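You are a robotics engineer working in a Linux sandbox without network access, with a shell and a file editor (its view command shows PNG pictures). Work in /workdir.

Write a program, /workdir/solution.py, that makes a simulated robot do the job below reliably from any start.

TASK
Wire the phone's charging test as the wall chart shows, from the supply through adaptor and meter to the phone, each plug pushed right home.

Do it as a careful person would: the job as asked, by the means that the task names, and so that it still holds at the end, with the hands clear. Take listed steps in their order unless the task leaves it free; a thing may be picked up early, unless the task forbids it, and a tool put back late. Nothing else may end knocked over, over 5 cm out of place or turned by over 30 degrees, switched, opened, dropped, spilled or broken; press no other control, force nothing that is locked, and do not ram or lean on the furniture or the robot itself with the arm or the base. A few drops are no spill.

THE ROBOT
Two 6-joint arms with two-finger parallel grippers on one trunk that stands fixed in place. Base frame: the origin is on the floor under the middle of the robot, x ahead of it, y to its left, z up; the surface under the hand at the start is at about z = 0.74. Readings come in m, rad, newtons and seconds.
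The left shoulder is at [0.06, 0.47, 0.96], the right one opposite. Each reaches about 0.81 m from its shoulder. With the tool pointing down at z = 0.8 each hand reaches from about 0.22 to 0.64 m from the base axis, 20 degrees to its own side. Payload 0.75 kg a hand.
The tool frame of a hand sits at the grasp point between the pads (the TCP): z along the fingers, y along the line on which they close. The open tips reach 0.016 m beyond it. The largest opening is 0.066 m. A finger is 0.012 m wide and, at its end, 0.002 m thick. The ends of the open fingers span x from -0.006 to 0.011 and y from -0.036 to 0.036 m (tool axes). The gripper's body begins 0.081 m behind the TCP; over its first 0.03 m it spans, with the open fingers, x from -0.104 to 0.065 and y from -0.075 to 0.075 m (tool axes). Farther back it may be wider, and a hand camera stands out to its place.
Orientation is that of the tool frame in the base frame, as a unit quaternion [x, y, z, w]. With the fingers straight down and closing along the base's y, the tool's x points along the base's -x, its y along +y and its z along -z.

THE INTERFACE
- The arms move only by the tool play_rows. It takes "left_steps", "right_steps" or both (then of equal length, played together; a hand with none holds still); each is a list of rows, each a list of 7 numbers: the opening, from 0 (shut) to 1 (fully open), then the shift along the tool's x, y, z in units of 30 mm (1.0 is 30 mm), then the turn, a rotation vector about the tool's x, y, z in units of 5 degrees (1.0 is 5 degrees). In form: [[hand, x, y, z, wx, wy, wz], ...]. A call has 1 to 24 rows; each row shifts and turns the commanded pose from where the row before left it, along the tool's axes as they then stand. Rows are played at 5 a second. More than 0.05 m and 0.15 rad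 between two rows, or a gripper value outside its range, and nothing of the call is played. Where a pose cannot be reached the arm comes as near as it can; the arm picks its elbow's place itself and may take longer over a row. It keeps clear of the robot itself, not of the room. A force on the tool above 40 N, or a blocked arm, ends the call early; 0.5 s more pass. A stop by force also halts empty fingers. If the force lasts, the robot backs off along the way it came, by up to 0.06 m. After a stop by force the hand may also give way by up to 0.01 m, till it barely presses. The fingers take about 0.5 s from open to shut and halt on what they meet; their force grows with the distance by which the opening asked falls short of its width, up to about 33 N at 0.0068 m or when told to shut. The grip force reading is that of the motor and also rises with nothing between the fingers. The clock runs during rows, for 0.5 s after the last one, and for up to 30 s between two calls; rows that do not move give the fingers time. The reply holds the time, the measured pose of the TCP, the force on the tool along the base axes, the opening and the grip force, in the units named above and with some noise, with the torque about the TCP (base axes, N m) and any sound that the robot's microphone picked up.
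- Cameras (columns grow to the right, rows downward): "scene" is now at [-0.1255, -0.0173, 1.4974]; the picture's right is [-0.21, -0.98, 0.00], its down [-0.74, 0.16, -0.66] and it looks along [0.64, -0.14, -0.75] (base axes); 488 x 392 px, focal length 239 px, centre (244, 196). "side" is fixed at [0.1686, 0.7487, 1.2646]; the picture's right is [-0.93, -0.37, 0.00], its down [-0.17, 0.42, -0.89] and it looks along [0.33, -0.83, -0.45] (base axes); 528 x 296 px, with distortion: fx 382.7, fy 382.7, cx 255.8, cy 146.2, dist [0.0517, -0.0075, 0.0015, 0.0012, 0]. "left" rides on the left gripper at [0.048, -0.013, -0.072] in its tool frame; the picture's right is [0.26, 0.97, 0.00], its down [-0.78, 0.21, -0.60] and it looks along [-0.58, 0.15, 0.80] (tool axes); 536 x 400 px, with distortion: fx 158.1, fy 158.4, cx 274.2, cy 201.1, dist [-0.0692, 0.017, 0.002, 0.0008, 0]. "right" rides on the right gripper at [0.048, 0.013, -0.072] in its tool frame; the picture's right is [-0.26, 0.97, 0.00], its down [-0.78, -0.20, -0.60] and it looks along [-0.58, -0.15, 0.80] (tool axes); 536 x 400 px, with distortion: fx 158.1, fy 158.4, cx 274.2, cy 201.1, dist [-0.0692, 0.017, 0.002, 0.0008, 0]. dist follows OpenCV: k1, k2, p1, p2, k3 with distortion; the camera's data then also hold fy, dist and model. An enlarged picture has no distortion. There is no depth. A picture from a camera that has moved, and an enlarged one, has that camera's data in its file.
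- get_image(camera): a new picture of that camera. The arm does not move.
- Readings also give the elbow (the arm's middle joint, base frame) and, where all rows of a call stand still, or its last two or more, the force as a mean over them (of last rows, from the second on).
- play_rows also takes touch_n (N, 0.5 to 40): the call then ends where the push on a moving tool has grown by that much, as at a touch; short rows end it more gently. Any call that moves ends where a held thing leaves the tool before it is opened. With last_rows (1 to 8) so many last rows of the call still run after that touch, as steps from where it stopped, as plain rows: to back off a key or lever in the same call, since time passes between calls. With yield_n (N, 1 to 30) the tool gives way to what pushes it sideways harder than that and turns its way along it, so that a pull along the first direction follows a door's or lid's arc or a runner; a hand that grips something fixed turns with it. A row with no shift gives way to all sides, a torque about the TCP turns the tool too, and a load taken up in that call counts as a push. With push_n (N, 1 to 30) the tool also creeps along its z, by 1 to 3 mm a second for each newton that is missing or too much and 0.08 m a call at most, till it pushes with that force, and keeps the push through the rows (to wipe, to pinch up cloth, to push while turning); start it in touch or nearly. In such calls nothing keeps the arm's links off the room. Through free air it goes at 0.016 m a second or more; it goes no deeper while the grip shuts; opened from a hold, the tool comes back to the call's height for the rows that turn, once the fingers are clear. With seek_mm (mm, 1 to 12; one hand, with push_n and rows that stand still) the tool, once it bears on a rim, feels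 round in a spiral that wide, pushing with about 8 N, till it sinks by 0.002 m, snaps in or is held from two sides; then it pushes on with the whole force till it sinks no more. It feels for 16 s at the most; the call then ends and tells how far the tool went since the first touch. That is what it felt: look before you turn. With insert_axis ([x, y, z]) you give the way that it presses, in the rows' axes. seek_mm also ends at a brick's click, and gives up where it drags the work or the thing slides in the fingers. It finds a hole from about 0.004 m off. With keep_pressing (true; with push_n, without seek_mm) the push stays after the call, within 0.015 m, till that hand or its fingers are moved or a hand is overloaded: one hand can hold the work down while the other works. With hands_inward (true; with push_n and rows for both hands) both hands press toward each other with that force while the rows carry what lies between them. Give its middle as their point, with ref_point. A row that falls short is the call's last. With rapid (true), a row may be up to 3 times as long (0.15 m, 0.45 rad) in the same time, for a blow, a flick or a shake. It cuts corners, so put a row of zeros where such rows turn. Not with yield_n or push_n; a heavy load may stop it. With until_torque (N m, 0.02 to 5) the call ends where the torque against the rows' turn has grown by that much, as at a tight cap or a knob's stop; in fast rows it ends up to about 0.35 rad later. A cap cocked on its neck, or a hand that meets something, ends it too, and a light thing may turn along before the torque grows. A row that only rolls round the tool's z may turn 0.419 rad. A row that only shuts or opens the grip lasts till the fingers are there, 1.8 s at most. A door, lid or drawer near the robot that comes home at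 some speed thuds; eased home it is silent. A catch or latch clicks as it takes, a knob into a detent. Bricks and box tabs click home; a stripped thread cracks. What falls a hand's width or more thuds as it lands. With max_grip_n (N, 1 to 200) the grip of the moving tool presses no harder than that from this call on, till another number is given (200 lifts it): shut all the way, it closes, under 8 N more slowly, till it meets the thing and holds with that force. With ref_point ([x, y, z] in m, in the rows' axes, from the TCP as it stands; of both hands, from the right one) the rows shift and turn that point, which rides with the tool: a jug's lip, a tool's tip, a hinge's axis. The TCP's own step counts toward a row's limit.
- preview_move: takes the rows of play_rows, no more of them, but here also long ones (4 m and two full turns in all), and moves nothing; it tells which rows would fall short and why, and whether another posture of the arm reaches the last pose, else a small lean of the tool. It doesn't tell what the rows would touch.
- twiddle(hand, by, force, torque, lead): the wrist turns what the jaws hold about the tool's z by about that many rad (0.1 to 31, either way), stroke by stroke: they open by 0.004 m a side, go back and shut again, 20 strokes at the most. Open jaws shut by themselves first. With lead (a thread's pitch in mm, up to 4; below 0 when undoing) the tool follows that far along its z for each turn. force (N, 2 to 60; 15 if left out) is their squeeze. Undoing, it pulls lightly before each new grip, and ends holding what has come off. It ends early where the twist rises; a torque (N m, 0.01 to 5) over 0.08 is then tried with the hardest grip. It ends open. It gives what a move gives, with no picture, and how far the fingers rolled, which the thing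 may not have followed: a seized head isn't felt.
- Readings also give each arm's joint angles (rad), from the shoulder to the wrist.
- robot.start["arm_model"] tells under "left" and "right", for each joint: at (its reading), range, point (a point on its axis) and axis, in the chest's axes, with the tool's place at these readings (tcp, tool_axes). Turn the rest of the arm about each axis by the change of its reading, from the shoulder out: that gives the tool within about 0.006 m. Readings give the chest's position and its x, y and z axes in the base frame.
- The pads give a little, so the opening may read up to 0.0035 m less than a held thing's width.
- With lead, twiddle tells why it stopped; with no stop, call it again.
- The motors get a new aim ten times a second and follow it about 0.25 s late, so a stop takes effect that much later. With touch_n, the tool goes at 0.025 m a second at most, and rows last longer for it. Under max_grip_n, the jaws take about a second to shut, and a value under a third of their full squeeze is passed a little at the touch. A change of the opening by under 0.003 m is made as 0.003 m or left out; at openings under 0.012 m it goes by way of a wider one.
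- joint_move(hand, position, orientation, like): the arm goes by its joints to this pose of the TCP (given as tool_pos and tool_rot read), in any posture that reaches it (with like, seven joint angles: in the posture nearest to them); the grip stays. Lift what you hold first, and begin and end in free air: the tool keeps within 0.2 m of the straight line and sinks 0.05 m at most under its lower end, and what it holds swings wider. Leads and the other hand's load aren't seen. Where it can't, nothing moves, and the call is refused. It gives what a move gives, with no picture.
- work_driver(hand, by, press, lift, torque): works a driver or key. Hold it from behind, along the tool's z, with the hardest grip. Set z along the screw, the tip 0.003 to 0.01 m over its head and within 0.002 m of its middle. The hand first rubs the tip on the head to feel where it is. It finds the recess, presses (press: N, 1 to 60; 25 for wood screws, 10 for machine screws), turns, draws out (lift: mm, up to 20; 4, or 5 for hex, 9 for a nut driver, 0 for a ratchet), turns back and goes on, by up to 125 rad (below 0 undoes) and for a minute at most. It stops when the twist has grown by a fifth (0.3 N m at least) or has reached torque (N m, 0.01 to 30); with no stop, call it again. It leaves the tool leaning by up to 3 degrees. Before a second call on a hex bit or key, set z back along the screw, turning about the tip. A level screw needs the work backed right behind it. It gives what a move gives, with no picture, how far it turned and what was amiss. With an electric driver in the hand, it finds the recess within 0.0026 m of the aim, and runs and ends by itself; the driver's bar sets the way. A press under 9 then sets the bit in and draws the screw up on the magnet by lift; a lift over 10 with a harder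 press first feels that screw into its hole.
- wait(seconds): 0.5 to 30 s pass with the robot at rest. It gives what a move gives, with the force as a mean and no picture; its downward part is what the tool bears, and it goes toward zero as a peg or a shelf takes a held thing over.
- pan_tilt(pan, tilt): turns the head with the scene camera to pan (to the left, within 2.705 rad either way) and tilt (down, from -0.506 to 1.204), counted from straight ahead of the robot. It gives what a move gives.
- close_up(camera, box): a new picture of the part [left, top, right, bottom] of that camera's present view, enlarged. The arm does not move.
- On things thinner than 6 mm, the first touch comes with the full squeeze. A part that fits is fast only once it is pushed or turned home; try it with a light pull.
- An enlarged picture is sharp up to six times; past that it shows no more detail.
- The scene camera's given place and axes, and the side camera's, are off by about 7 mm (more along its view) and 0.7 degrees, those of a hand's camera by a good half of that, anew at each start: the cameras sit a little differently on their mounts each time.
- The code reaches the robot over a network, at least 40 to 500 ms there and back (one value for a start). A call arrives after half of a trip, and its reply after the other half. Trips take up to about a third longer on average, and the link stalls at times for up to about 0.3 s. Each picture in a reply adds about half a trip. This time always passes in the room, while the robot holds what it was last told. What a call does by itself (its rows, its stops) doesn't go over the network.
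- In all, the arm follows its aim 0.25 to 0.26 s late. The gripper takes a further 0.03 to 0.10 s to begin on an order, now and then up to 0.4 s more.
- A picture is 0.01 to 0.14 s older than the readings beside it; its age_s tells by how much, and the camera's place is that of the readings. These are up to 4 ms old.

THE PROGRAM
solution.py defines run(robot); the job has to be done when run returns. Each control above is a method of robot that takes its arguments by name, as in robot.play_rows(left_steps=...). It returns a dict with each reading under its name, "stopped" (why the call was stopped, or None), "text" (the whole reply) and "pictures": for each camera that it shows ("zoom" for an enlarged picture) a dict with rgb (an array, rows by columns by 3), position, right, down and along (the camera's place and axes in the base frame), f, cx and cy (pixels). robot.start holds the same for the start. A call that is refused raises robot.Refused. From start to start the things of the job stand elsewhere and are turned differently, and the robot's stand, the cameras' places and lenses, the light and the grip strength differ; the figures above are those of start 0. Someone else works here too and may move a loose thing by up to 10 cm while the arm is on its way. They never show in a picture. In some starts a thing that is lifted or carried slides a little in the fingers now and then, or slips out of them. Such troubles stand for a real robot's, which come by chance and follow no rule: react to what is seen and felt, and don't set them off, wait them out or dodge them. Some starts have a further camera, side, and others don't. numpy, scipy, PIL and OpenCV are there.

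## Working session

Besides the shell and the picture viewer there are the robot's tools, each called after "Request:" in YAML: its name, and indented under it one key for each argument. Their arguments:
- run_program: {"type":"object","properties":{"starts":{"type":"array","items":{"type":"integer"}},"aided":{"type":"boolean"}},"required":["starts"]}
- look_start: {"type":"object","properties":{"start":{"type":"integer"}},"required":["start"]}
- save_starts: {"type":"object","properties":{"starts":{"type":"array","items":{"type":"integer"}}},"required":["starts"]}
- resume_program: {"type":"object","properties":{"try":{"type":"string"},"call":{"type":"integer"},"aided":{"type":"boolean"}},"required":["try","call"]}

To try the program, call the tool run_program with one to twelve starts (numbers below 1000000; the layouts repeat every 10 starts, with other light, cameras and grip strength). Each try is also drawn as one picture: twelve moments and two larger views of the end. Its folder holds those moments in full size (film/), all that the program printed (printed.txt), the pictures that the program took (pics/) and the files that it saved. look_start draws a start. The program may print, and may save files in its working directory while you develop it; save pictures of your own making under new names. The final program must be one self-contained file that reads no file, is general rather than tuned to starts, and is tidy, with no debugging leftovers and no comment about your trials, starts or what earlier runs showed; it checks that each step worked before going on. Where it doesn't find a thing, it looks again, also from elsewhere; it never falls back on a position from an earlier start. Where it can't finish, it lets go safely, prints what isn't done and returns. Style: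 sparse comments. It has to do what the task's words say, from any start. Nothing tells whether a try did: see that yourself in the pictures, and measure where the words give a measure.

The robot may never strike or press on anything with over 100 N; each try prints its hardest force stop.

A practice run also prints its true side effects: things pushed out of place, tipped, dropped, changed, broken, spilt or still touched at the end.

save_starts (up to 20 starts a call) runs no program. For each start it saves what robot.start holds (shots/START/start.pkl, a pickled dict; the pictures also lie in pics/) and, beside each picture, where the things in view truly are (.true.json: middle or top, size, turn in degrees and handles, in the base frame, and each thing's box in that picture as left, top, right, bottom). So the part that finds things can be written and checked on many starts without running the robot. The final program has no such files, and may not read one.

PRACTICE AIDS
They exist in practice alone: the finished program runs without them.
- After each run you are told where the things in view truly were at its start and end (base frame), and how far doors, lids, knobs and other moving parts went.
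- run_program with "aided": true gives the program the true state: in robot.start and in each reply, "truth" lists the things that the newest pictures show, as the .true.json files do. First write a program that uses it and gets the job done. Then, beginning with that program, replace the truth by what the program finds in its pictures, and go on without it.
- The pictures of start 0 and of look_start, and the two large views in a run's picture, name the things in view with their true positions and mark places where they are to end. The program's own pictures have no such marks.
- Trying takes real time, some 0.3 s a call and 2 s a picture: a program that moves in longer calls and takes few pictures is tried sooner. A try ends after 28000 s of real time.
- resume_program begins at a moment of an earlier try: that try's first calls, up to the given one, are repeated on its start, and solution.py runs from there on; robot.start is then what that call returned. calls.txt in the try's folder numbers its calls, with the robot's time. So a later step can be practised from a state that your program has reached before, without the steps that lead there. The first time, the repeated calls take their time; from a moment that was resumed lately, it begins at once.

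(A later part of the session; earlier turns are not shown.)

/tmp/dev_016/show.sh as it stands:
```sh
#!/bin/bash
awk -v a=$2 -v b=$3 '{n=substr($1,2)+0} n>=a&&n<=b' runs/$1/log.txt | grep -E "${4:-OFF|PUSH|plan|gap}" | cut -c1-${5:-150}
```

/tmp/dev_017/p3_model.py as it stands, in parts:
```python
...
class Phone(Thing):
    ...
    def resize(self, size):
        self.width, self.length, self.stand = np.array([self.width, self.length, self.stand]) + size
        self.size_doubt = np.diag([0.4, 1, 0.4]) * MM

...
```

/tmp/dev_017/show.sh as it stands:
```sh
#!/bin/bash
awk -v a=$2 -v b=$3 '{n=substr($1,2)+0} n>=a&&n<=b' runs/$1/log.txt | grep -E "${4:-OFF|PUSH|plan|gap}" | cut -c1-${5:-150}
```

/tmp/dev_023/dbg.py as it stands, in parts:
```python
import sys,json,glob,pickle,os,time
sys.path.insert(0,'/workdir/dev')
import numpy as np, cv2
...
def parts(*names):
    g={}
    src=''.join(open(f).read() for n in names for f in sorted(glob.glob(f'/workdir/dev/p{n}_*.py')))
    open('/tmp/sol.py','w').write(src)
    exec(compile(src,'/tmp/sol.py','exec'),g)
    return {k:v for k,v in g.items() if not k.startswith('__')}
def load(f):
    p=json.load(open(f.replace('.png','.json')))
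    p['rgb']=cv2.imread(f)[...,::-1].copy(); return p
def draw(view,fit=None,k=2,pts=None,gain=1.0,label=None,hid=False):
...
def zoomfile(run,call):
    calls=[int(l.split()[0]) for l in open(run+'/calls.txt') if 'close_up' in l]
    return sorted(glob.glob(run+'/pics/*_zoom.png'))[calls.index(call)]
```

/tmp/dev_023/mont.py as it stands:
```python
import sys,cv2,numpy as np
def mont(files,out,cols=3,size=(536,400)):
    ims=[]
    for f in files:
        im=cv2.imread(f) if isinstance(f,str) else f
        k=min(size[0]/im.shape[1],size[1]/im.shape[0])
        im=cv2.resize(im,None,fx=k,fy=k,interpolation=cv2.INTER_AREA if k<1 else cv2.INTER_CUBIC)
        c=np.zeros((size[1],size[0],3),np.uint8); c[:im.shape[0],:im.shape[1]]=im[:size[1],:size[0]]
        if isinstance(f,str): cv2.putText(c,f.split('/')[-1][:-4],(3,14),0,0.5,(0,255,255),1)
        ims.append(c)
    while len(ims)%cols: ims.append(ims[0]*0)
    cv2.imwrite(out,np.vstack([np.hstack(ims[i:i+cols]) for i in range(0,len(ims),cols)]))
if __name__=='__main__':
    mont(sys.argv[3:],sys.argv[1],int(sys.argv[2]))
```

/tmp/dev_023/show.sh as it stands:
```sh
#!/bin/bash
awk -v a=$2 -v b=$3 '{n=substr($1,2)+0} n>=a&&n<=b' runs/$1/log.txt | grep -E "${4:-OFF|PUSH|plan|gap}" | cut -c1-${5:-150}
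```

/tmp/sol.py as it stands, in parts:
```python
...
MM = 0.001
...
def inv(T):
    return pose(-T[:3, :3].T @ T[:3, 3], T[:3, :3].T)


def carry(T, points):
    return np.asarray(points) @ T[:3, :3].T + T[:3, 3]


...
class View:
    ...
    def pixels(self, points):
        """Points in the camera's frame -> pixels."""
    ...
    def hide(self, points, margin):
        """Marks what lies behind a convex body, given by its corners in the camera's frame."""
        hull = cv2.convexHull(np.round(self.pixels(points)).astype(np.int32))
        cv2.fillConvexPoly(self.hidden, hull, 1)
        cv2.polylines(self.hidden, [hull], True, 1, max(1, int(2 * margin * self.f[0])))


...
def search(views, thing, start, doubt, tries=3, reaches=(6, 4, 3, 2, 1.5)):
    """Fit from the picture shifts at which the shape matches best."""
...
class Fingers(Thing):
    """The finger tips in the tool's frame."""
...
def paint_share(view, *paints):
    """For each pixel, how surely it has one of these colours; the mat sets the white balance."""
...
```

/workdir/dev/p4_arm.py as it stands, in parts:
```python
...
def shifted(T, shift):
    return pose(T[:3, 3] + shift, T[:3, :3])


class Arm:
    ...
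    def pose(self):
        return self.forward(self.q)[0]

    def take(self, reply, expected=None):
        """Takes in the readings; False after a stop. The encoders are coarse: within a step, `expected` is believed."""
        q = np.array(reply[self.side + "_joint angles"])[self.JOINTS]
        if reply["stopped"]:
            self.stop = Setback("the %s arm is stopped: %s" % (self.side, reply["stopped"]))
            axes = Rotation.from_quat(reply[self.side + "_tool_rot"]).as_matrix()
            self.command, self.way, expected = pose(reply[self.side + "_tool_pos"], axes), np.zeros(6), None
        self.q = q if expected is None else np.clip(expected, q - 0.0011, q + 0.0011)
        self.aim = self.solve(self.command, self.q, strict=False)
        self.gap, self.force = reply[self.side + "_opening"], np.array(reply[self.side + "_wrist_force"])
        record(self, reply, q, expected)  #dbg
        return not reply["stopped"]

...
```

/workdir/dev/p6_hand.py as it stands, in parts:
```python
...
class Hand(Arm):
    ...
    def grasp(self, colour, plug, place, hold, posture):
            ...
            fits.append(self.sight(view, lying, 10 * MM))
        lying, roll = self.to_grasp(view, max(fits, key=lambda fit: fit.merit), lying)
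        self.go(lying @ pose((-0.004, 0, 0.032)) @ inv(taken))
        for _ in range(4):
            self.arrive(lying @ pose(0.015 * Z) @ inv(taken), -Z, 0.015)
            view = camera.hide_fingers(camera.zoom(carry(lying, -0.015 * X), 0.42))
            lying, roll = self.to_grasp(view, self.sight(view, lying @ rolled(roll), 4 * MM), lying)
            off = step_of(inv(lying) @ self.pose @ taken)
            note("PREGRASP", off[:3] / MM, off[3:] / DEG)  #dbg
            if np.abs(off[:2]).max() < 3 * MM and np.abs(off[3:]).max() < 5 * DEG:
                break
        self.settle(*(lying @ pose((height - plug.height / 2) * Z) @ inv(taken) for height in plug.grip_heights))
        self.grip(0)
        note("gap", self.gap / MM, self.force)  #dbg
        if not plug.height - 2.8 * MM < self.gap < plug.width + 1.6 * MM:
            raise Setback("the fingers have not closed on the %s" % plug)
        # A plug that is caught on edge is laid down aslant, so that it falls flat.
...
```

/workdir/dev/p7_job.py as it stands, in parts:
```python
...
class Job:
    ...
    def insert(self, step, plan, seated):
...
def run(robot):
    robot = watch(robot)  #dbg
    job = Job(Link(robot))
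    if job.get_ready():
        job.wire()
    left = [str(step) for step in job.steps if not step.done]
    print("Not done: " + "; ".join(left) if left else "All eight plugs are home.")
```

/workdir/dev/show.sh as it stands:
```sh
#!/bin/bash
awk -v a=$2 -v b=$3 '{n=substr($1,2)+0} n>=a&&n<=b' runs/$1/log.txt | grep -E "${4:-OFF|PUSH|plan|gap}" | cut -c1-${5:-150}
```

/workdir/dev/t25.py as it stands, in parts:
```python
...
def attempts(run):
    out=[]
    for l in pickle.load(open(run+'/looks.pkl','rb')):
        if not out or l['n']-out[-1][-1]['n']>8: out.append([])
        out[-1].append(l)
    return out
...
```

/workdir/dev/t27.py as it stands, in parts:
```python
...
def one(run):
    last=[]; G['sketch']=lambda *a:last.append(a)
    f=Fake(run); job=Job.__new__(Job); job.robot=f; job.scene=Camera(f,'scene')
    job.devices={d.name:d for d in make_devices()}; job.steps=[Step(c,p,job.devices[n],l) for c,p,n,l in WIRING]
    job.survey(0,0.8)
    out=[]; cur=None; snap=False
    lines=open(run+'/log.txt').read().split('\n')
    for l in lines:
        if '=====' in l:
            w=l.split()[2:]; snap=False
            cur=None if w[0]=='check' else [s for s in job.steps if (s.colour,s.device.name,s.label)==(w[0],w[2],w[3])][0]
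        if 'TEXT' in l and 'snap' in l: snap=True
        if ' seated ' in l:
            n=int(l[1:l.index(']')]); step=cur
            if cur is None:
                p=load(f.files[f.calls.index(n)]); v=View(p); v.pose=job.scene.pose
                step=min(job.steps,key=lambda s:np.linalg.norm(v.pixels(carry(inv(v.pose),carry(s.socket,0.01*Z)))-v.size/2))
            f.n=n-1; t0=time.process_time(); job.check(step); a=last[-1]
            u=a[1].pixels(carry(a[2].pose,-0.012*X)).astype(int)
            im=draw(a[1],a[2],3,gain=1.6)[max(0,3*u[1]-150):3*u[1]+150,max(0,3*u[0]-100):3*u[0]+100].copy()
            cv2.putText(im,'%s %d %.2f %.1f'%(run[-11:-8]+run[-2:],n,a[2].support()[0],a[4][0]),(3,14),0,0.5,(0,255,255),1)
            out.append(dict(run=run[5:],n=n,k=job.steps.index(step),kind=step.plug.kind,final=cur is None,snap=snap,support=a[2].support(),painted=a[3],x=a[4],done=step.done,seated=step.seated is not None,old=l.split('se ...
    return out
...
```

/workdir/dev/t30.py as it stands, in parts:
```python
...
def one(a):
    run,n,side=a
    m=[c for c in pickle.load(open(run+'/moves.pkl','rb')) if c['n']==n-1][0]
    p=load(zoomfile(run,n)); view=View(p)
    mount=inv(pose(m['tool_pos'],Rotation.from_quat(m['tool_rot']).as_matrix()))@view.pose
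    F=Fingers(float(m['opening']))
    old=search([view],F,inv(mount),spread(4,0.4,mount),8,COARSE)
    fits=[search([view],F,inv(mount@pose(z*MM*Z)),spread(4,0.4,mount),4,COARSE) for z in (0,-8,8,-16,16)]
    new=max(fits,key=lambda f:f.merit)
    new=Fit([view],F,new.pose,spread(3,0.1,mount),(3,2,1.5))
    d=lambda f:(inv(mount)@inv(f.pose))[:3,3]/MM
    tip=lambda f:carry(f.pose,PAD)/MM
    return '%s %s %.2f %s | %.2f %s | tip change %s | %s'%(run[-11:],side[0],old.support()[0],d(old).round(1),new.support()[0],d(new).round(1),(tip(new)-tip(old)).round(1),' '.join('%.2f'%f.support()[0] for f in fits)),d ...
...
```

View /tmp/m.png

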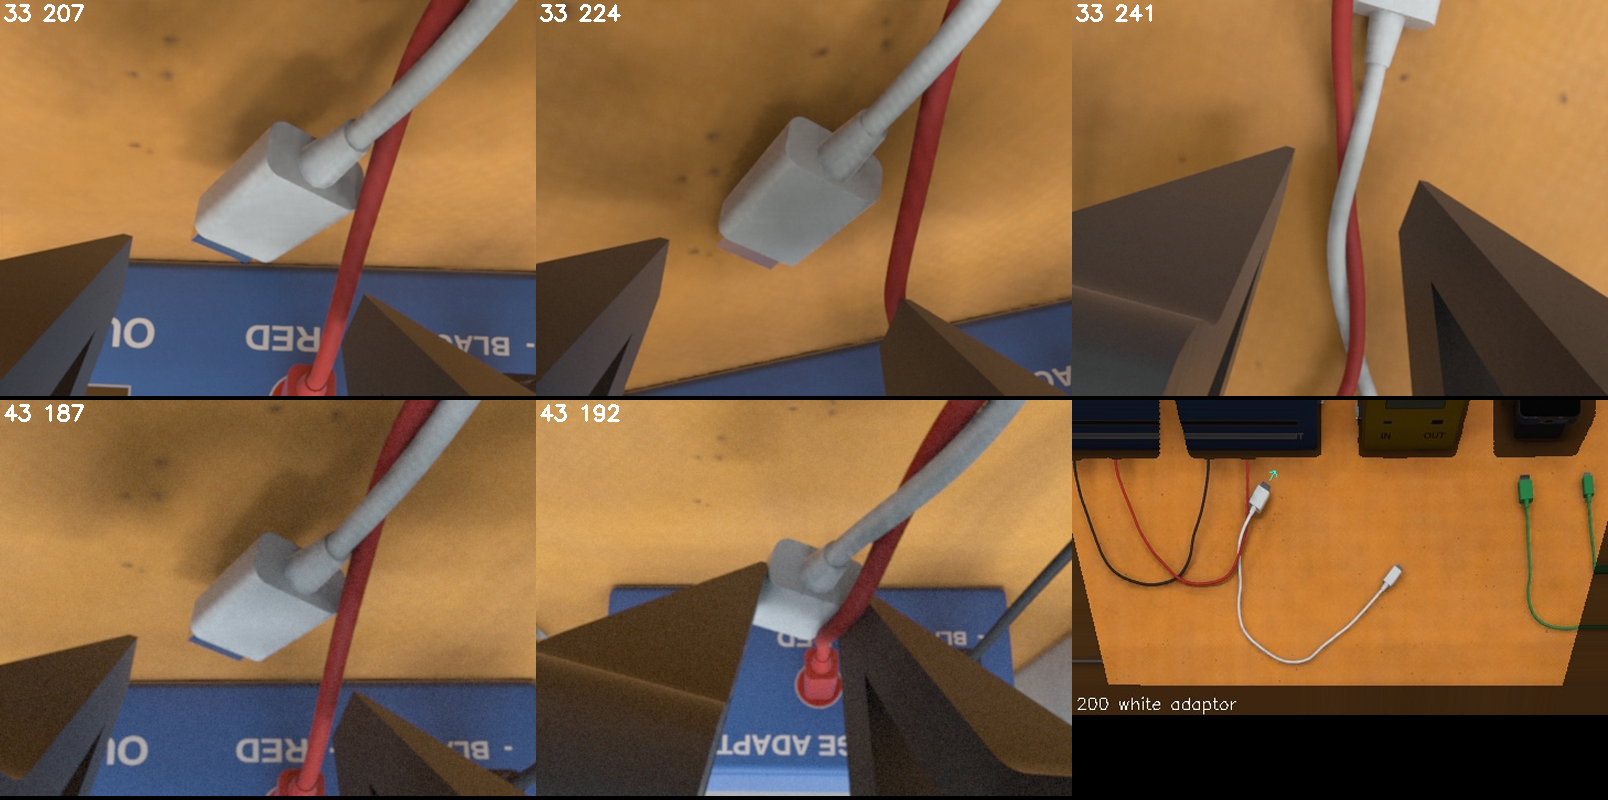

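```bash
cd /workdir; cat > dev/t31.py <<'EOF'
import sys,re; sys.path.insert(0,'/workdir/dev')
from dbg import *
G=parts(1,2,3,4,5,6,7); globals().update(G)
from multiprocessing import Pool
COL=['black','red','white','green']
def one(run):
    moves=pickle.load(open(run+'/moves.pkl','rb')); mounts={l['side']:l['mount'] for l in pickle.load(open(run+'/looks.pkl','rb'))}
    calls=[int(l.split()[0]) for l in open(run+'/calls.txt') if 'close_up' in l]; files=sorted(glob.glob(run+'/pics/*_zoom.png'))
    L=open(run+'/log.txt').read().split('\n'); out=[]
    for i,l in enumerate(L):
        if '=====' in l: colour=l.split()[2]; kind=l.split()[-3] if colour!='check' else ''
        m=re.search(r'shift-(\w+)-(\w+)',l)
        if m: colour,kind=m.groups()
        if 'PREGRASP' in l and 'settle' in L[i+1]:
            n=int(l[1:l.index(']')]); mv=[m for m in moves if m['n']<n][-1]
            if mv['side'] not in mounts: continue
            mount=mounts[mv['side']]; T=pose(mv['tool_pos'],Rotation.from_quat(mv['tool_rot']).as_matrix())
            view=View(load(files[calls.index(n)])); gap=float(mv['opening'])
            for body in Fingers(gap).bodies: view.hide(carry(inv(mount),body),0.006)
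            box=np.array(list(product((-3*MM,11*MM),(-gap/2-MM,gap/2+MM),(8*MM,17*MM))))
            pts=carry(inv(mount)@inv(T)@shifted(T,-0.016*Z),box)
            zone=np.zeros(view.hidden.shape,np.uint8); hull=cv2.convexHull(np.round(view.pixels(pts)).astype(np.int32)); cv2.fillConvexPoly(zone,hull,1)
            scale=(pts[:,2].mean()/view.f[0]/MM)**2
            a={c:scale*(cv2.erode((paint_share(view,c)>0.7).astype(np.uint8),np.ones((7,7),np.uint8))*zone).sum() for c in COL if c!=colour}
            c=max(a,key=a.get); gapline=[x for x in L[i:i+8] if ' gap ' in x]
            im=draw(view,None,1,gain=1.4); cv2.polylines(im,[hull],True,(255,255,0),1); cv2.putText(im,'%s %d %s %.0f'%(run[5:8]+run[-2:],n,c,a[c]),(3,28),0,1.0,(255,255,255),2)
            out.append((a[c],run[5:],n,colour,kind,c,gapline[0].split()[2] if gapline else '',cv2.resize(im,(268,200),interpolation=cv2.INTER_AREA)))
    return out
runs=sorted(sum([glob.glob(x) for x in sys.argv[1:]],[]))
with Pool(2) as p: R=sum(p.map(one,runs,1),[])
R.sort(key=lambda r:-r[0]); print(len(R),[sum(r[0]>t for r in R) for t in (1,3,5,10,20)])
for r in R[:30]: print('%.0f'%r[0],*r[1:-1],end=' | ')
mont([r[-1] for r in R[:30]],'/tmp/m.png',6,(268,200))
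EOF
python3 dev/t31.py 'runs/02[01389]_*'
```

```text
305 [np.int64(34), np.int64(28), np.int64(24), np.int64(21), np.int64(12)]
257 023_start24 77 black test white 9.9 | 219 029_start37 151 red test white 9.7 | 45 023_start23 233 white wide red 16 | 40 023_start23 193 white wide red 0 | 40 021_start23 189 red cord white 2.2 | 37 021_start22 157 red test white 9.9 | 35 029_start33 207 white wide red 1.2 | 32 029_start43 187 white wide red 16.3 | 31 020_start14 66 black test red 9.8 | 28 029_start40 149 red test white 9.9 | 27 023_start23 210 red cord white 3.2 | 21 029_start42 150 red test white 9.9 | 19 028_start24 69 black test red 9.8 | 19 021_start20 461 red test black 10.1 | 17 029_start34 65 black test red 10.1 | 14 029_start35 64 black test red 9.9 | 13 023_start24 150 black test red 9.8 | 13 029_start44 65 black test red 9.7 | 12 028_start32 147 red test white 9.8 | 11 021_start23 294 white wide black 14.7 | 10 028_start30 151 red test white 9.7 | 6 023_start25 254 white wide black 15.8 | 5 029_start33 429 red test white 9.9 | 5 029_start33 305 white narrow black 11.5 | 5 029_start43 409 red test white 9.8 | 4 029_start33 224 white wide red 0 | 4 029_start43 253 white narrow black 11.5 | 3 021_start21 142 black cord red 1.6 | 3 029_start35 187 white wide black 16 | 3 029_start33 241 white cord red 2.5 | 
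```

View /tmp/m.png

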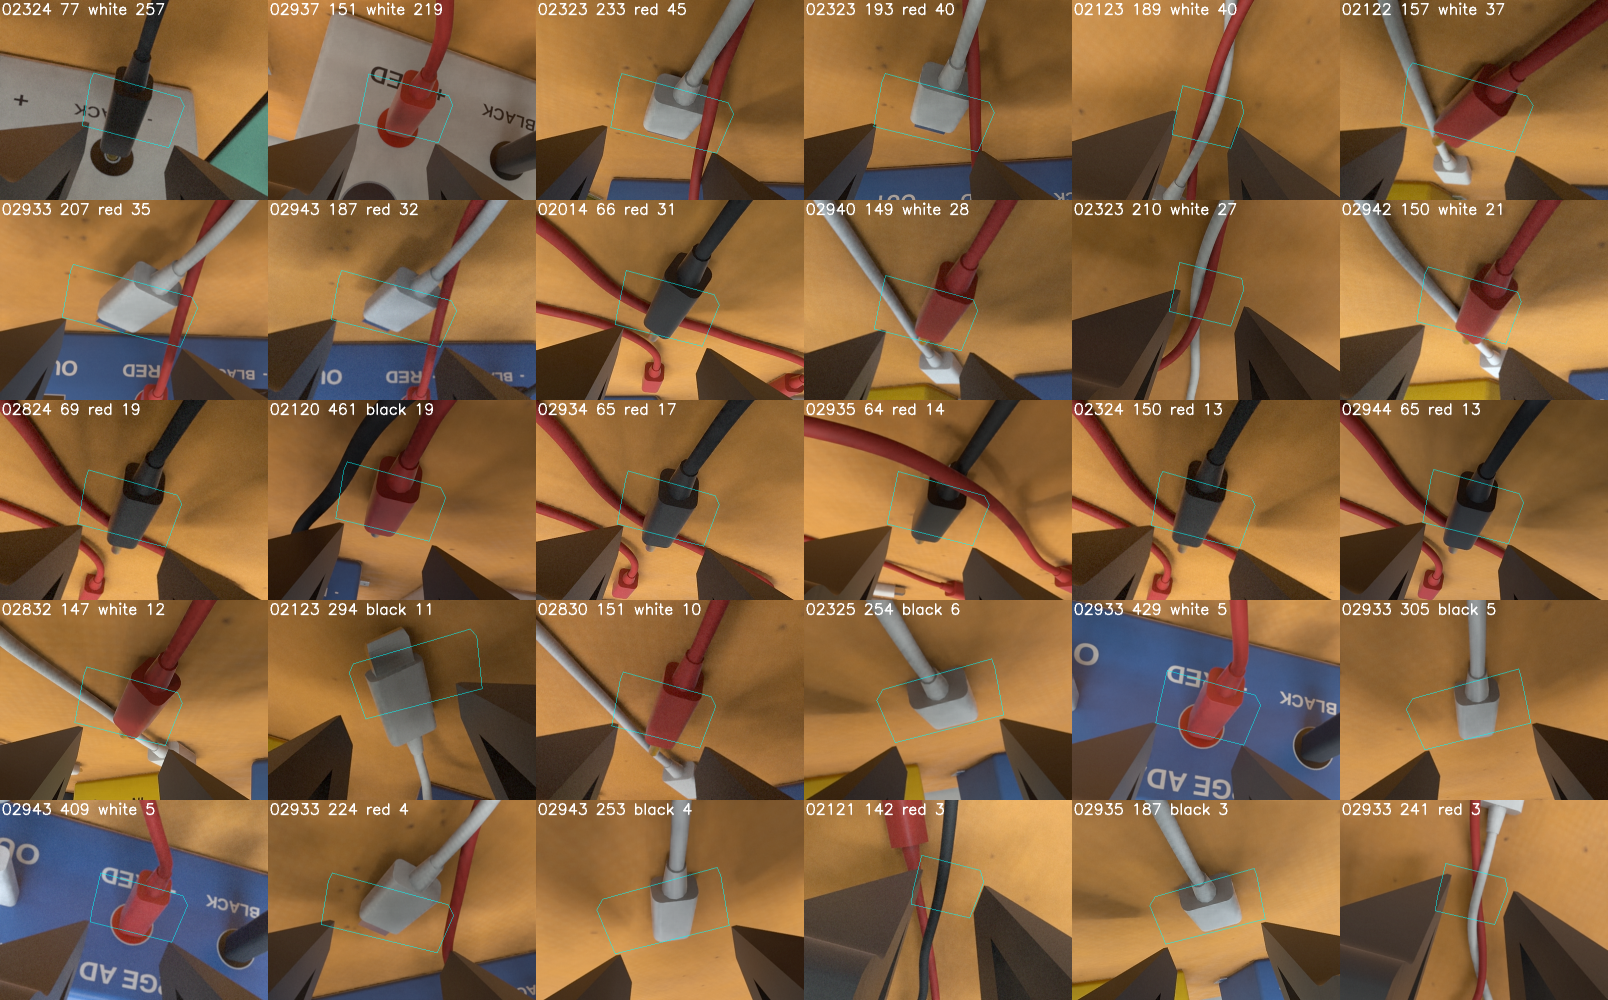

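```bash
cd /workdir; dev/show.sh 029_start41 150 198 'OFF|PUSH|gap|TEXT|SETB|TAP' 90 | sed 's/\[\([0-9]*\)\] /\1 /' | paste - - | cut -c1-170;  dev/show.sh 029_start42 285 297 'OFF|PUSH|gap|TEXT|SETB|TAP' 90 | paste - -; dev/show.sh 029_start41 305 325 'OFF|PUSH|gap|TEXT|SETB|TAP' 90 | paste - -
```

```text
153 OFF [-42.2 1.1 68.6] [3.3 3.4 -4.2] [0.5 1.7 -5.5]	156 OFF [-14.0 -4.9 2.4] [0.473 -0.439 -0.465] [-6.5 -13.2 3.5]
157 TAP False [0.200 0.200]	158 OFF [-1.96 1.76 -0.54] [-0.456 -0.712 -0.243] [-8.0 -10.8 3.3]
159 TAP False [0.200 0.200]	160 OFF [-3.7 0.4 0.9] [0.069 -0.182 -0.193] [-8.4 -12.7 3.2]
161 TAP True [0.200 0.200]	162 OFF [1.61 1.93 1.06] [-0.116 -0.319 0.154] [-11.8 -10.9 1.8]
162 PUSH 8	164 OFF [1.45 2.48 0.95] [-0.251 -0.029 0.257] [-19.3 -18.7 3.8]
164 PUSH 11	166 OFF [1.41 2.73 0.87] [-0.234 0.001 0.210] [-24.3 -19.2 4.6]
166 PUSH 14	168 OFF [1.36 3.11 0.84] [-0.309 -0.149 0.553] [-21.8 -10.5 5.1]
168 PUSH 17	170 OFF [1.35 3.43 0.62] [-0.442 -0.030 0.732] [-31.3 -20.3 4.4]
170 PUSH 20	171 TEXT (stopped in row 3 (right hand): the force on the tool passed its limit at 40 N 
172 OFF [1.1 4.2 0.4] [-0.414 -0.328 0.445] [-0.10 -0.10 -1.00]	174 TAP True [0.200 0.200]
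175 OFF [1.3 5.9 14.2] [0.90 -1.27 0.23] [-16.1 -15.7 3.4]	176 TAP True [0.200 0.200]
177 OFF [1.3 4.1 8.3] [0.50 -1.09 0.78] [-13.3 -13.4 2.7]	178 TAP True [0.200 0.200]
179 OFF [1.1 2.5 4.5] [0.601 0.077 -0.200] [-16.9 -13.9 4.8]	180 TAP True [0.200 0.200]
181 OFF [1.09 2.14 3.31] [0.327 -0.463 0.093] [-11.8 -9.4 3.0]	182 TAP True [0.200 0.200]
183 OFF [3.05 0.14 0.32] [-0.074 -0.061 0.524] [-14.4 -13.9 2.0]	183 PUSH 8
185 OFF [5.0 0.0 -0.1] [-0.33 2.94 0.19] [-14.7 -10.3 -2.8]	185 PUSH 11
187 OFF [6.8 0.7 -0.2] [0.1 5.1 -0.4] [-9.6 6.1 -2.5]	187 PUSH 14
189 OFF [9.6 0.6 -0.1] [0.52 2.49 -0.07] [-11.5 4.6 -4.6]	189 PUSH 17
191 OFF [10.1 0.6 -0.1] [0.63 2.80 -0.46] [-21.2 -4.2 -3.4]	191 PUSH 20
193 OFF [10.1 1.3 4.2] [0.33 -2.82 0.22] [-17.3 1.5 -6.5]	195 TEXT (stopped in row 4 (right hand): the force on the tool passed its limit at 40 N 
196 TEXT (stopped in row 4 (right hand): the force on the tool passed its limit at 40 N 	
[285] TAP False [0.200 0.200]	[286] OFF [-3.32 -1.58 -0.06] [0.443 0.007 -0.142] [-9.9 -11.7 1.6]
[287] TAP False [0.200 0.200]	[288] OFF [-3.29 0.50 0.28] [0.207 -0.153 0.410] [-12.4 -13.4 1.9]
[289] TAP True [0.200 0.200]	[290] OFF [3.5 -0.4 -1.0] [0.1 4.2 0.6] [-17.0 -13.3 1.3]
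[290] PUSH 8	[292] OFF [5.3 0.4 -0.3] [0.1 -11.6 0.1] [2.7 12.8 0.3]
[292] PUSH 11	[294] OFF [7.7 0.1 -1.1] [-0.279 -0.621 -0.076] [-30.1 -17.1 1.1]
[294] PUSH 14	[295] TEXT (stopped in row 2 (right hand): the force on the tool passed its limit at 40 N 
[296] OFF [7.3 -0.1 -1.3] [-0.438 0.060 -0.134] [-17.5 -18.9 -2.7]	
[305] TAP False [0.200 0.200]	[306] OFF [-2.99 0.11 -0.29] [0.015 -0.556 -0.352] [-7.1 -6.5 3.9]
[307] TAP True [0.200 0.200]	[308] OFF [0.91 2.23 -0.83] [0.018 0.796 0.300] [-14.3 -8.6 5.3]
[308] PUSH 8	[310] OFF [0.91 2.73 -0.76] [0.43 -2.72 0.15] [-18.1 -4.6 5.8]
[310] PUSH 11	[312] OFF [0.69 3.43 -1.32] [-0.037 -0.188 0.519] [-22.4 -11.2 4.2]
[314] TAP True [0.200 0.200]	[315] OFF [0.91 1.94 -0.07] [-0.08 1.20 0.26] [-14.5 -8.2 5.6]
[315] PUSH 8	[317] OFF [0.99 2.44 -0.35] [0.10 -1.34 -0.10] [-16.0 -4.8 7.4]
[317] PUSH 11	[319] OFF [0.81 2.87 -0.55] [-0.199 0.164 0.576] [-24.6 -12.8 6.3]
[321] TAP True [0.000 0.200]	[322] OFF [0.88 2.08 -0.18] [0.269 -0.022 0.241] [-8.2 -2.6 2.4]
[322] PUSH 8	[324] OFF [0.85 2.20 -0.27] [-0.084 0.226 0.725] [-19.9 -9.6 6.3]
[324] PUSH 11	
```

Request:
save_starts:
  starts: [23,33,43]

```text
shots/23: start.pkl, pics/000_scene.true.json, pics/000_right.true.json, pics/000_left.true.json, pics/000_side.true.json
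shots/33: start.pkl, pics/000_scene.true.json, pics/000_right.true.json, pics/000_left.true.json, pics/000_side.true.json
shots/43: start.pkl, pics/000_scene.true.json, pics/000_right.true.json, pics/000_left.true.json, pics/000_side.true.json
```

```bash
cd /workdir; wc -l dev/p*.py; cat dev/build.sh; cat /tmp/ed.py; ls runs | tail -15
```

```text
  118 dev/p1_geom.py
  183 dev/p2_fit.py
  300 dev/p3_model.py
  236 dev/p4_arm.py
  130 dev/p5_see.py
  306 dev/p6_hand.py
  407 dev/p7_job.py
   76 dev/p9_dbg.py
   63 dev/pba.py
   20 dev/ph.py
   33 dev/phba.py
   29 dev/phba2.py
   19 dev/pushes.py
 1920 total
#!/bin/bash
cd /workdir
if [ "$1" = final ]; then cat dev/p[1-8]_*.py | grep -v '#dbg' > solution.py; else cat dev/p[1-9]_*.py > solution.py; fi
python3 -m py_compile solution.py && wc -l solution.py
def sub(f,a,b):
    f='/workdir/dev/'+f; s=open(f).read(); assert s.count(a)==1,(f,s.count(a),a); open(f,'w').write(s.replace(a,b))
028_start30
028_start31
028_start32
029_start33
029_start34
029_start35
029_start36
029_start37
029_start38
029_start39
029_start40
029_start41
029_start42
029_start43
029_start44
```

```bash
cd /workdir; cat dev/p6_hand.py
```

```text
# ---------------------------------------------------------------- a hand with its camera

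PAD = MM * np.array([3.7, 0, 15.5])
ROLLS = ((0, 0, 0), (22, 0, 0), (-22, 0, 0), (45, 0, 0))
SPOTS = plane(*[np.arange(-10, 11) * 0.2 * MM] * 2, 0)[..., :2].reshape(-1, 2)
SLIPS = ((0, 0, 0), (0, 20, 0), (0, -20, 0), (25, 0, 0), (-25, 0, 0))


class Hold:
    """A way of taking a plug. The fingers lean by pitch; where they come twisted against the plug, they turn it
    straight as they close. `taken` and `held` are its poses in the tool's frame before and after that."""

    def __init__(self, cost, pitch, twist=0, flip=0):
        self.cost, self.twist = cost + (twist / 45) ** 2 + abs(twist) / 200, twist * DEG
        self.taken, self.held = (inv(GRIP_POINT @ pose(-axes @ PAD, axes))
                                 for axes in (tool_axes(pitch * DEG, yaw * DEG) for yaw in (flip + twist, flip)))

    def opening(self, plug):
        return plug.width / np.cos(self.twist) + 0.016 + 0.016 * abs(np.tan(self.twist))


class Hand(Arm):
    """Poses here are as the joints read them, which is up to some centimetres and degrees off the truth.
    So every aim is taken from the hand's own camera."""

    def __init__(self, robot, side):
        super().__init__(robot, side)
        self.camera = Camera(robot, side, self)
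        self.off_place, self.off_axes = np.zeros(3), np.eye(3)
        self.colour = self.plug = self.step = self.place = None
        self.meant = self.seen = self.held = None

    def reading(self, tool):
        """What the joints are expected to read when the tool truly has this pose."""
        return pose(tool[:3, 3] + self.off_place, self.off_axes @ tool[:3, :3])

    @property
    def truly(self):
        return pose(self.pose[:3, 3] - self.off_place, self.off_axes.T @ self.pose[:3, :3])

    @property
    def holding(self):
        return self.held is not None and self.gap > self.plug.height - 3 * MM

    def stand_over(self, x, y, pitch=0.0):
        self.jump(self.posture_for(pose((x, y, 0.94), tool_axes(pitch)), (0.8, 0.4, 1.4, 0, 1.3, 0.8)))

    def calibrate(self):
        """Finds how the camera sits on the hand from where it sees the finger tips."""
        camera, fits = self.camera, []
        for x, y in ((0.33, 0.16), (0.30, 0.13), (0.34, 0.10), (0.30, 0.20)):
            self.stand_over(x, self.sign * y)
            self.grip(0.04)
            view = camera.zoom(carry(self.pose, PAD), 0.45)
            fits += [search([view], Fingers(self.gap), inv(camera.mount @ pose(z * MM * Z)), spread(4, 0.4, camera.mount), 4, COARSE)
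                     for z in (0, -8, 8)]
            fit = max(fits, key=lambda fit: fit.merit)
            sketch("fingers", view, fit, fit.state)  #dbg
            if fit.support()[0] > 0.74:
                break
        self.jump(self.rest)
        if fit.support()[0] < 0.5:
            raise Setback("the %s camera does not see its fingers" % self.side)
        camera.mount = inv(fit.pose)

    # ---- picking up and putting down

    def sight(self, view, guess, depth):
        """The fit of a loose plug whose distance from the camera may be off by depth."""
        along_view = np.r_[depth * unit(carry(inv(guess), view.pose[:3, 3])), 0, 0, 0]
        doubt = np.c_[spread(3, (*self.plug.tilt_doubt, 8), GRIP_POINT), along_view]
        return find_plug(view, self.colour, self.plug, inv(view.pose) @ guess, doubt, ROLLS)

    def to_grasp(self, view, fit, expected):
        """The pose by which to take a sighted plug, and the roll from there that is left to the fingers."""
        sketch("sight", view, fit, ((view.pose @ fit.pose)[:3, 3] - expected[:3, 3]) / MM, rotvec(inv(expected) @ view.pose @ fit.pose) / DEG, fit.size / MM)  #dbg
        if fit.support()[0] < self.plug.least_support:
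            raise Setback("the %s is not where it was" % self.plug)
        seen = view.pose @ fit.pose
        if seen[:3, 0] @ expected[:3, 0] < np.cos(35 * DEG) or abs(seen[2, 3] - expected[2, 3]) > 0.035:
            raise Setback("the %s has moved" % self.plug)
        _, aside, up = seen[:3, :3].T @ self.off_axes[:, 2]
        roll, most = np.arctan2(aside, up), self.plug.most_roll
        rest = roll - np.clip(roll, -most, most)
        return seen @ rolled(-rest), rest

    def grasp(self, colour, plug, place, hold, posture):
        """Takes the plug, or the piece of cord, that the head camera has seen at place."""
        if np.abs(self.q - self.rest)[:3].max() > 0.2:
            raise Setback("the %s hand is caught" % self.side)
        camera, taken = self.camera, hold.taken
        self.colour, self.plug, self.opening = colour, plug, hold.opening(plug)
        lying = self.reading(place @ inv(taken)) @ taken
        hover = self.posture_for(shifted(lying @ pose(-0.012 * rot(hold.twist * Z)[:, 0]) @ inv(taken), 0.06 * Z), posture)
        self.jump(np.r_[self.rest[:3], hover[3:]])
        self.follow(self.sweep(hover, self.forward(hover)[0][:3, 3] + (-0.04, 0, 0.14)), 0.035)

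        view = camera.hide_fingers(camera.zoom(lying[:3, 3], 0.6))
        guesses = [guess for middle in Overview([view], lying[:3, 3], (0.08, 0.08)).matches(plug, colour)
                   for guess in either_way(middle, plug) if guess[:3, 0] @ lying[:3, 0] > 0.8 and apart(guess, lying) < plug.stray]
        fits = [self.sight(view, guess, 10 * MM) for guess in sorted(guesses, key=partial(apart, lying))[:2]]
        if all(fit.support()[0] < plug.least_support + 0.15 for fit in fits):
            fits.append(self.sight(view, lying, 10 * MM))
        lying, roll = self.to_grasp(view, max(fits, key=lambda fit: fit.merit), lying)
        self.go(lying @ pose((-0.004, 0, 0.032)) @ inv(taken))
        for _ in range(4):
            self.arrive(lying @ pose(0.015 * Z) @ inv(taken), -Z, 0.015)
            view = camera.hide_fingers(camera.zoom(carry(lying, -0.015 * X), 0.42))
            lying, roll = self.to_grasp(view, self.sight(view, lying @ rolled(roll), 4 * MM), lying)
            off = step_of(inv(lying) @ self.pose @ taken)
            note("PREGRASP", off[:3] / MM, off[3:] / DEG)  #dbg
            if np.abs(off[:2]).max() < 3 * MM and np.abs(off[3:]).max() < 5 * DEG:
                break
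        self.settle(*(lying @ pose((height - plug.height / 2) * Z) @ inv(taken) for height in plug.grip_heights))
        self.grip(0)
        note("gap", self.gap / MM, self.force)  #dbg
        if not plug.height - 2.8 * MM < self.gap < plug.width + 1.6 * MM:
            raise Setback("the fingers have not closed on the %s" % plug)
        # A plug that is caught on edge is laid down aslant, so that it falls flat.
        self.seen = self.held = hold.held
        self.meant = hold.held @ rolled(np.copysign(35 * DEG, roll) * (self.gap < plug.width - 3 * MM))
        self.off_place = self.pose[:3, 3] - (place @ inv(taken))[:3, 3]

    def lift(self, back=0.0):
        """Draws the plug back, so that it does not scoop up a cord that passes over its front, and raises it."""
        low = shifted(self.pose, back * (0.25 * Z - (self.pose @ self.held)[:3, 0]))
        self.follow(self.sweep(self.solve(shifted(low, (-0.005, 0, 0.025)), self.q, strict=False), low[:3, 3]), 0.01)

    def lay(self, tool, posture):
        """Sets down what is held, with the tool truly at this pose."""
        goal = self.reading(tool)
        self.follow(self.sweep(self.posture_for(shifted(goal, 0.03 * Z), posture)), 0.015)
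        self.settle(*(shifted(goal, height * MM * Z) for height in (10, 5, 1)))

    def let_go(self):
        """Opens, draws back along the fingers and leaves the scene. A cord that catches on the hand
        is shed by backing away low."""
        self.held = None
        for reach in (0, 0.32, 0.29):
            try:
                self.grip(max(self.opening, self.gap + 0.012))
                x, _, z = self.pose[:3, 3]
                ways = [self.pose @ pose((-0.005, 0, -0.03))] if z < TABLE + 0.12 else []
                if reach:
                    ways = [shifted(self.pose, (np.clip(reach - x, -back, 0), 0, TABLE + 0.05 - z)) for back in (0.03, 0.15)]
                for goal in ways:
                    self.follow([self.solve(goal, self.q, strict=False)], 0.015)
                above = np.minimum(self.pose[:3, 3] + (-0.04, 0, 0.13), (1, 1, 1.1))
                return self.follow(self.sweep(np.r_[self.rest[:3], self.q[3:]], above), 0.035)
            except Setback as setback:
                print(setback)

    def see_held(self, view=None):
        """Finds how the plug lies in the fingers; it may have slid or turned."""
        plug, mount, fresh = self.plug, self.camera.mount, view is None
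        view = view or self.camera.zoom(carry(self.pose, PAD), 0.45)
        if not self.holding:
            raise Setback("the plug has slipped out")
        if self.gap < plug.width - 3 * MM:
            raise Setback("the plug is not held by its sides")
        fingers = [Solid(body) for body in Fingers(self.gap).bodies[:2]]
        plug.screen = lambda points: np.any([body.hides(carry(mount, points), mount[:3, 3]) for body in fingers], 0)
        grip, fits = self.seen @ GRIP_POINT, []
        start = inv(mount) @ pose(grip[:3, 3] * (1, 0, 1), rot(grip[1, 0] * np.cross(Y, grip[:3, 0])) @ grip[:3, :3]) @ inv(GRIP_POINT)
        if not fresh:
            doubt = spread((0.7, 0.25, 0.4), (0.5, 2, 0.45), GRIP_POINT)
            fits = [Fit([view], plug, start, doubt, reaches) for reaches in ((2, 1.5, 1.2), (6, 4, 2, 1.2))]
        if all(fit.support()[0] < 0.74 for fit in fits):
            fits.append(search([view], plug, start, spread((3, 0.25, 2), (1.5, 7, 0.45), GRIP_POINT), 5, COARSE))
        fit = max(fits, key=lambda fit: fit.score)
        if fit.support()[0] < 0.74:
            other = find_plug(view, self.colour, plug, start, spread((5, 0.4, 3), (6, 9, 0.6), GRIP_POINT), SLIPS)
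            fit = other if other.merit > fit.merit + 4 else fit
        plug.screen = None
        change = step_of(inv(self.seen) @ mount @ fit.pose)  #dbg
        sketch("held", view, fit, change[:3] / MM, change[3:] / DEG)  #dbg
        if fit.support()[0] < 0.6:
            raise Setback("the plug does not lie well in the fingers")
        self.seen = self.held = mount @ fit.pose
        if plug is TEST:
            self.held = self.seen @ rolled(np.arctan2(self.seen[1, 2], self.seen[1, 1]))

    # ---- plugging in

    @property
    def socket(self):
        return self.place @ self.step.mouth

    def tool_for(self, depth, aside=(0, 0), socket=None):
        """The tool's pose with the pin's tip so deep in the socket."""
        socket = self.socket if socket is None else socket
        return socket @ pose((depth - self.plug.pin, *aside)) @ inv(self.held)

    def look(self, mm=1.2, deg=0.3):
        """Finds plug and device in one picture. Gives the shift and turn of the pin's tip from the socket's mouth."""
        camera, plug, device, far = self.camera, self.plug, self.step.device, mm > 4
        view = camera.zoom(carry(self.socket, 0.01 * Z), 0.75) if far else camera.zoom(carry(self.pose, PAD + 0.01 * X), 0.55)
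        self.see_held(view)
        camera.hide_fingers(view)
        for part in (plug.body, plug.sleeve, plug.cord, plug.metal):
            view.hide(carry(inv(camera.mount) @ self.seen, part.corners), 0.004)
        fit = find_device(view, device, self.place, spread(mm, deg, self.step.mouth), 8 if far else 3, COARSE if far else COARSE[1:])
        if fit.support()[0] < 0.6:
            other = find_device(view, device, self.place, spread(mm + 6, deg + 1.2, self.step.mouth), 8, COARSE)
            note("WIDER", fit.support(), fit.merit, other.support(), other.merit)  #dbg
            fit = other if other.merit > fit.merit + 6 else fit
        change = step_of(inv(self.socket) @ view.pose @ fit.pose @ self.step.mouth)  #dbg
        sketch("device", view, fit, change[:3] / MM, change[3:] / DEG, fit.support(self.step.label))  #dbg
        if fit.support()[0] < 0.36:
            raise Setback("the %s is not seen from the hand" % device.name)
        self.place = view.pose @ fit.pose
        off = step_of(inv(self.socket) @ self.pose @ self.held @ pose(plug.pin * X))
        keep(self, view)  #dbg
        note("OFF", off[:3] / MM, off[3:] / DEG, self.force)  #dbg
        return off

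    def bring(self, step, posture, check_room):
        """Carries the plug to a place before the socket."""
        self.see_held()
        self.step = step
        truly = self.place = step.device.pose
        tool = self.tool_for(-0.04, (0, 0.07))
        self.place = self.reading(tool) @ inv(tool) @ truly
        self.follow(self.sweep(self.posture_for(self.reading(tool), posture), self.pose[:3, 3] + (-0.008, 0, 0.045)), 0.02)
        self.look(12, 3)
        check_room()
        self.go(self.tool_for(-0.035))
        self.arrive(self.tool_for(-0.018), self.socket[:3, 0])
        self.look(4, 1.5)
        tool = truly @ inv(self.place) @ self.pose
        self.off_place, self.off_axes = self.pose[:3, 3] - tool[:3, 3], self.pose[:3, :3] @ tool[:3, :3].T

    def tap(self, socket, depth, newtons):
        """Draws back, then goes straight to this depth and presses."""
        goal = self.tool_for(depth, socket=socket)
        start, end = self.posture_for(self.tool_for(min(depth, 0) - 6 * MM, socket=socket)), self.posture_for(goal)
        way = np.sign(end - start)
        back, ahead = self.sag - way * self.FRICTION, self.sag + way * self.FRICTION
        run_up = way * np.maximum(0.4 * np.abs(end - start), self.FRICTION)
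        aims = [(self.aim + start + back) / 2, start + back, start - run_up + back, start - run_up + back,
                start - run_up / 2 + ahead, start + ahead]
        aims += [start + (end - start) * share + ahead for share in (0.25, 0.5, 0.7, 0.85, 0.95, 1)]
        if newtons:
            aims += [self.pressing(goal, newtons * share * socket[:3, 0], self.held[:3, 3], way) for share in (0.3, 0.7, 1)]
        if not self.play(aims, None if newtons else end):
            raise self.stop

    def push_home(self, off):
        """Pushes along the pin, harder step by step, until the plug snaps in or is seen to be right in.
        Gives the share of the pin that has entered."""
        axis, pin = self.socket[:3, 0], self.plug.pin
        way = np.sign(np.linalg.solve(self.forward(self.q)[1], np.r_[axis, 0, 0, 0]))

        def press(depth, newtons):
            note("PUSH", newtons)  #dbg
            return self.ease_to(self.pressing(self.tool_for(depth), newtons * axis, self.held[:3, 3], way))

        self.robot.snapped = False
        for newtons, least in zip(range(8, 30, 3), (0.6, 1, 1, 1, 2.5, 2.5, 2.5, 2.5)):
            through = press(min(off[0] + 3 * MM, pin + MM), newtons)
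            off = self.look()
            depth = off[0] * (np.abs(off[1:3]).max() < 3.5 * MM)
            if off[0] > pin - 3 * MM if self.robot.snapped else depth > pin - 1.2 * MM and newtons > 15:
                press(pin + 1.5 * MM, 13)
                self.relax(way)
                return 1
            if depth < least * MM or not through or abs(self.force @ axis) > 35:
                break
        self.relax()
        return 1 if self.robot.snapped else min(depth / pin, 0.9)

    def plug_in(self, check_room):
        """The pin's tip sticks where it lands and the joints scatter by more than the socket's play,
        so the plug is tapped against the socket until it enters. The aim averages the misses
        and shuns the spots where the pin has met the face."""
        aimed, touching, play = self.socket, False, self.plug.play
        hole = np.exp(-0.5 * np.sum(((SPOTS - 0.2 * MM) / (0.7 * MM)) ** 2, 1))
        enters = np.exp(-np.sum(((SPOTS[:, None] - SPOTS) / play) ** 4, -1))
        for count in range(1, 15):
            check_room()
            depth, target = 2 * MM if touching else -3.5 * MM, pose((0, *SPOTS[np.argmax(enters @ hole)]))
            commanded = self.tool_for(depth, socket=aimed @ target)
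            self.tap(aimed @ target, depth, 5 * touching)
            note("TAP", touching, target[1:3, 3] / MM)  #dbg
            off = self.look(1.2, 0.3 if touching else 0.5)
            miss = step_of(inv(aimed) @ commanded @ inv(self.pose) @ self.socket)
            if touching:
                entered = off[0] > 1.5 * MM and np.abs(off[1:3]).max() < 2.5 * MM
                # A plug that binds past half way is left in the socket, to be pressed with a fresh grip.
                if (entered or np.all(np.abs(off[1:3] - target[1:3, 3]) < 1.5 * play)) and self.push_home(off) > 0.5:
                    return
                sight = unit(carry(inv(self.socket), self.camera.pose[:3, 3]))
                landed = off[:3] - sight * np.clip(off[0] - 0.3 * MM, -MM, 2.5 * MM) / sight[0]
                hole = hole * (1 - 0.7 * enters[np.linalg.norm(SPOTS - landed[1:], axis=1).argmin()] * (landed[0] > -0.5 * MM))
                miss[:3] = max(-landed[0], 0) - 0.1 * MM, *(miss[1:3] + off[1:3] - landed[1:])
            aimed = aimed @ nudge(miss * max(1 / count, 0.4))
            touching = touching or (count > 1 and np.abs(off[1:3]).max() < 2.5 * MM)
        raise Setback("the plug does not go in")

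    def press_in(self, step):
        """Pushes home a plug that was taken where it sat in its socket."""
        self.see_held()
        self.step, self.place = step, self.pose @ self.held @ pose(step.short * X) @ inv(step.mouth)
        return self.push_home(self.look(1.2, 2.5)) == 1
```

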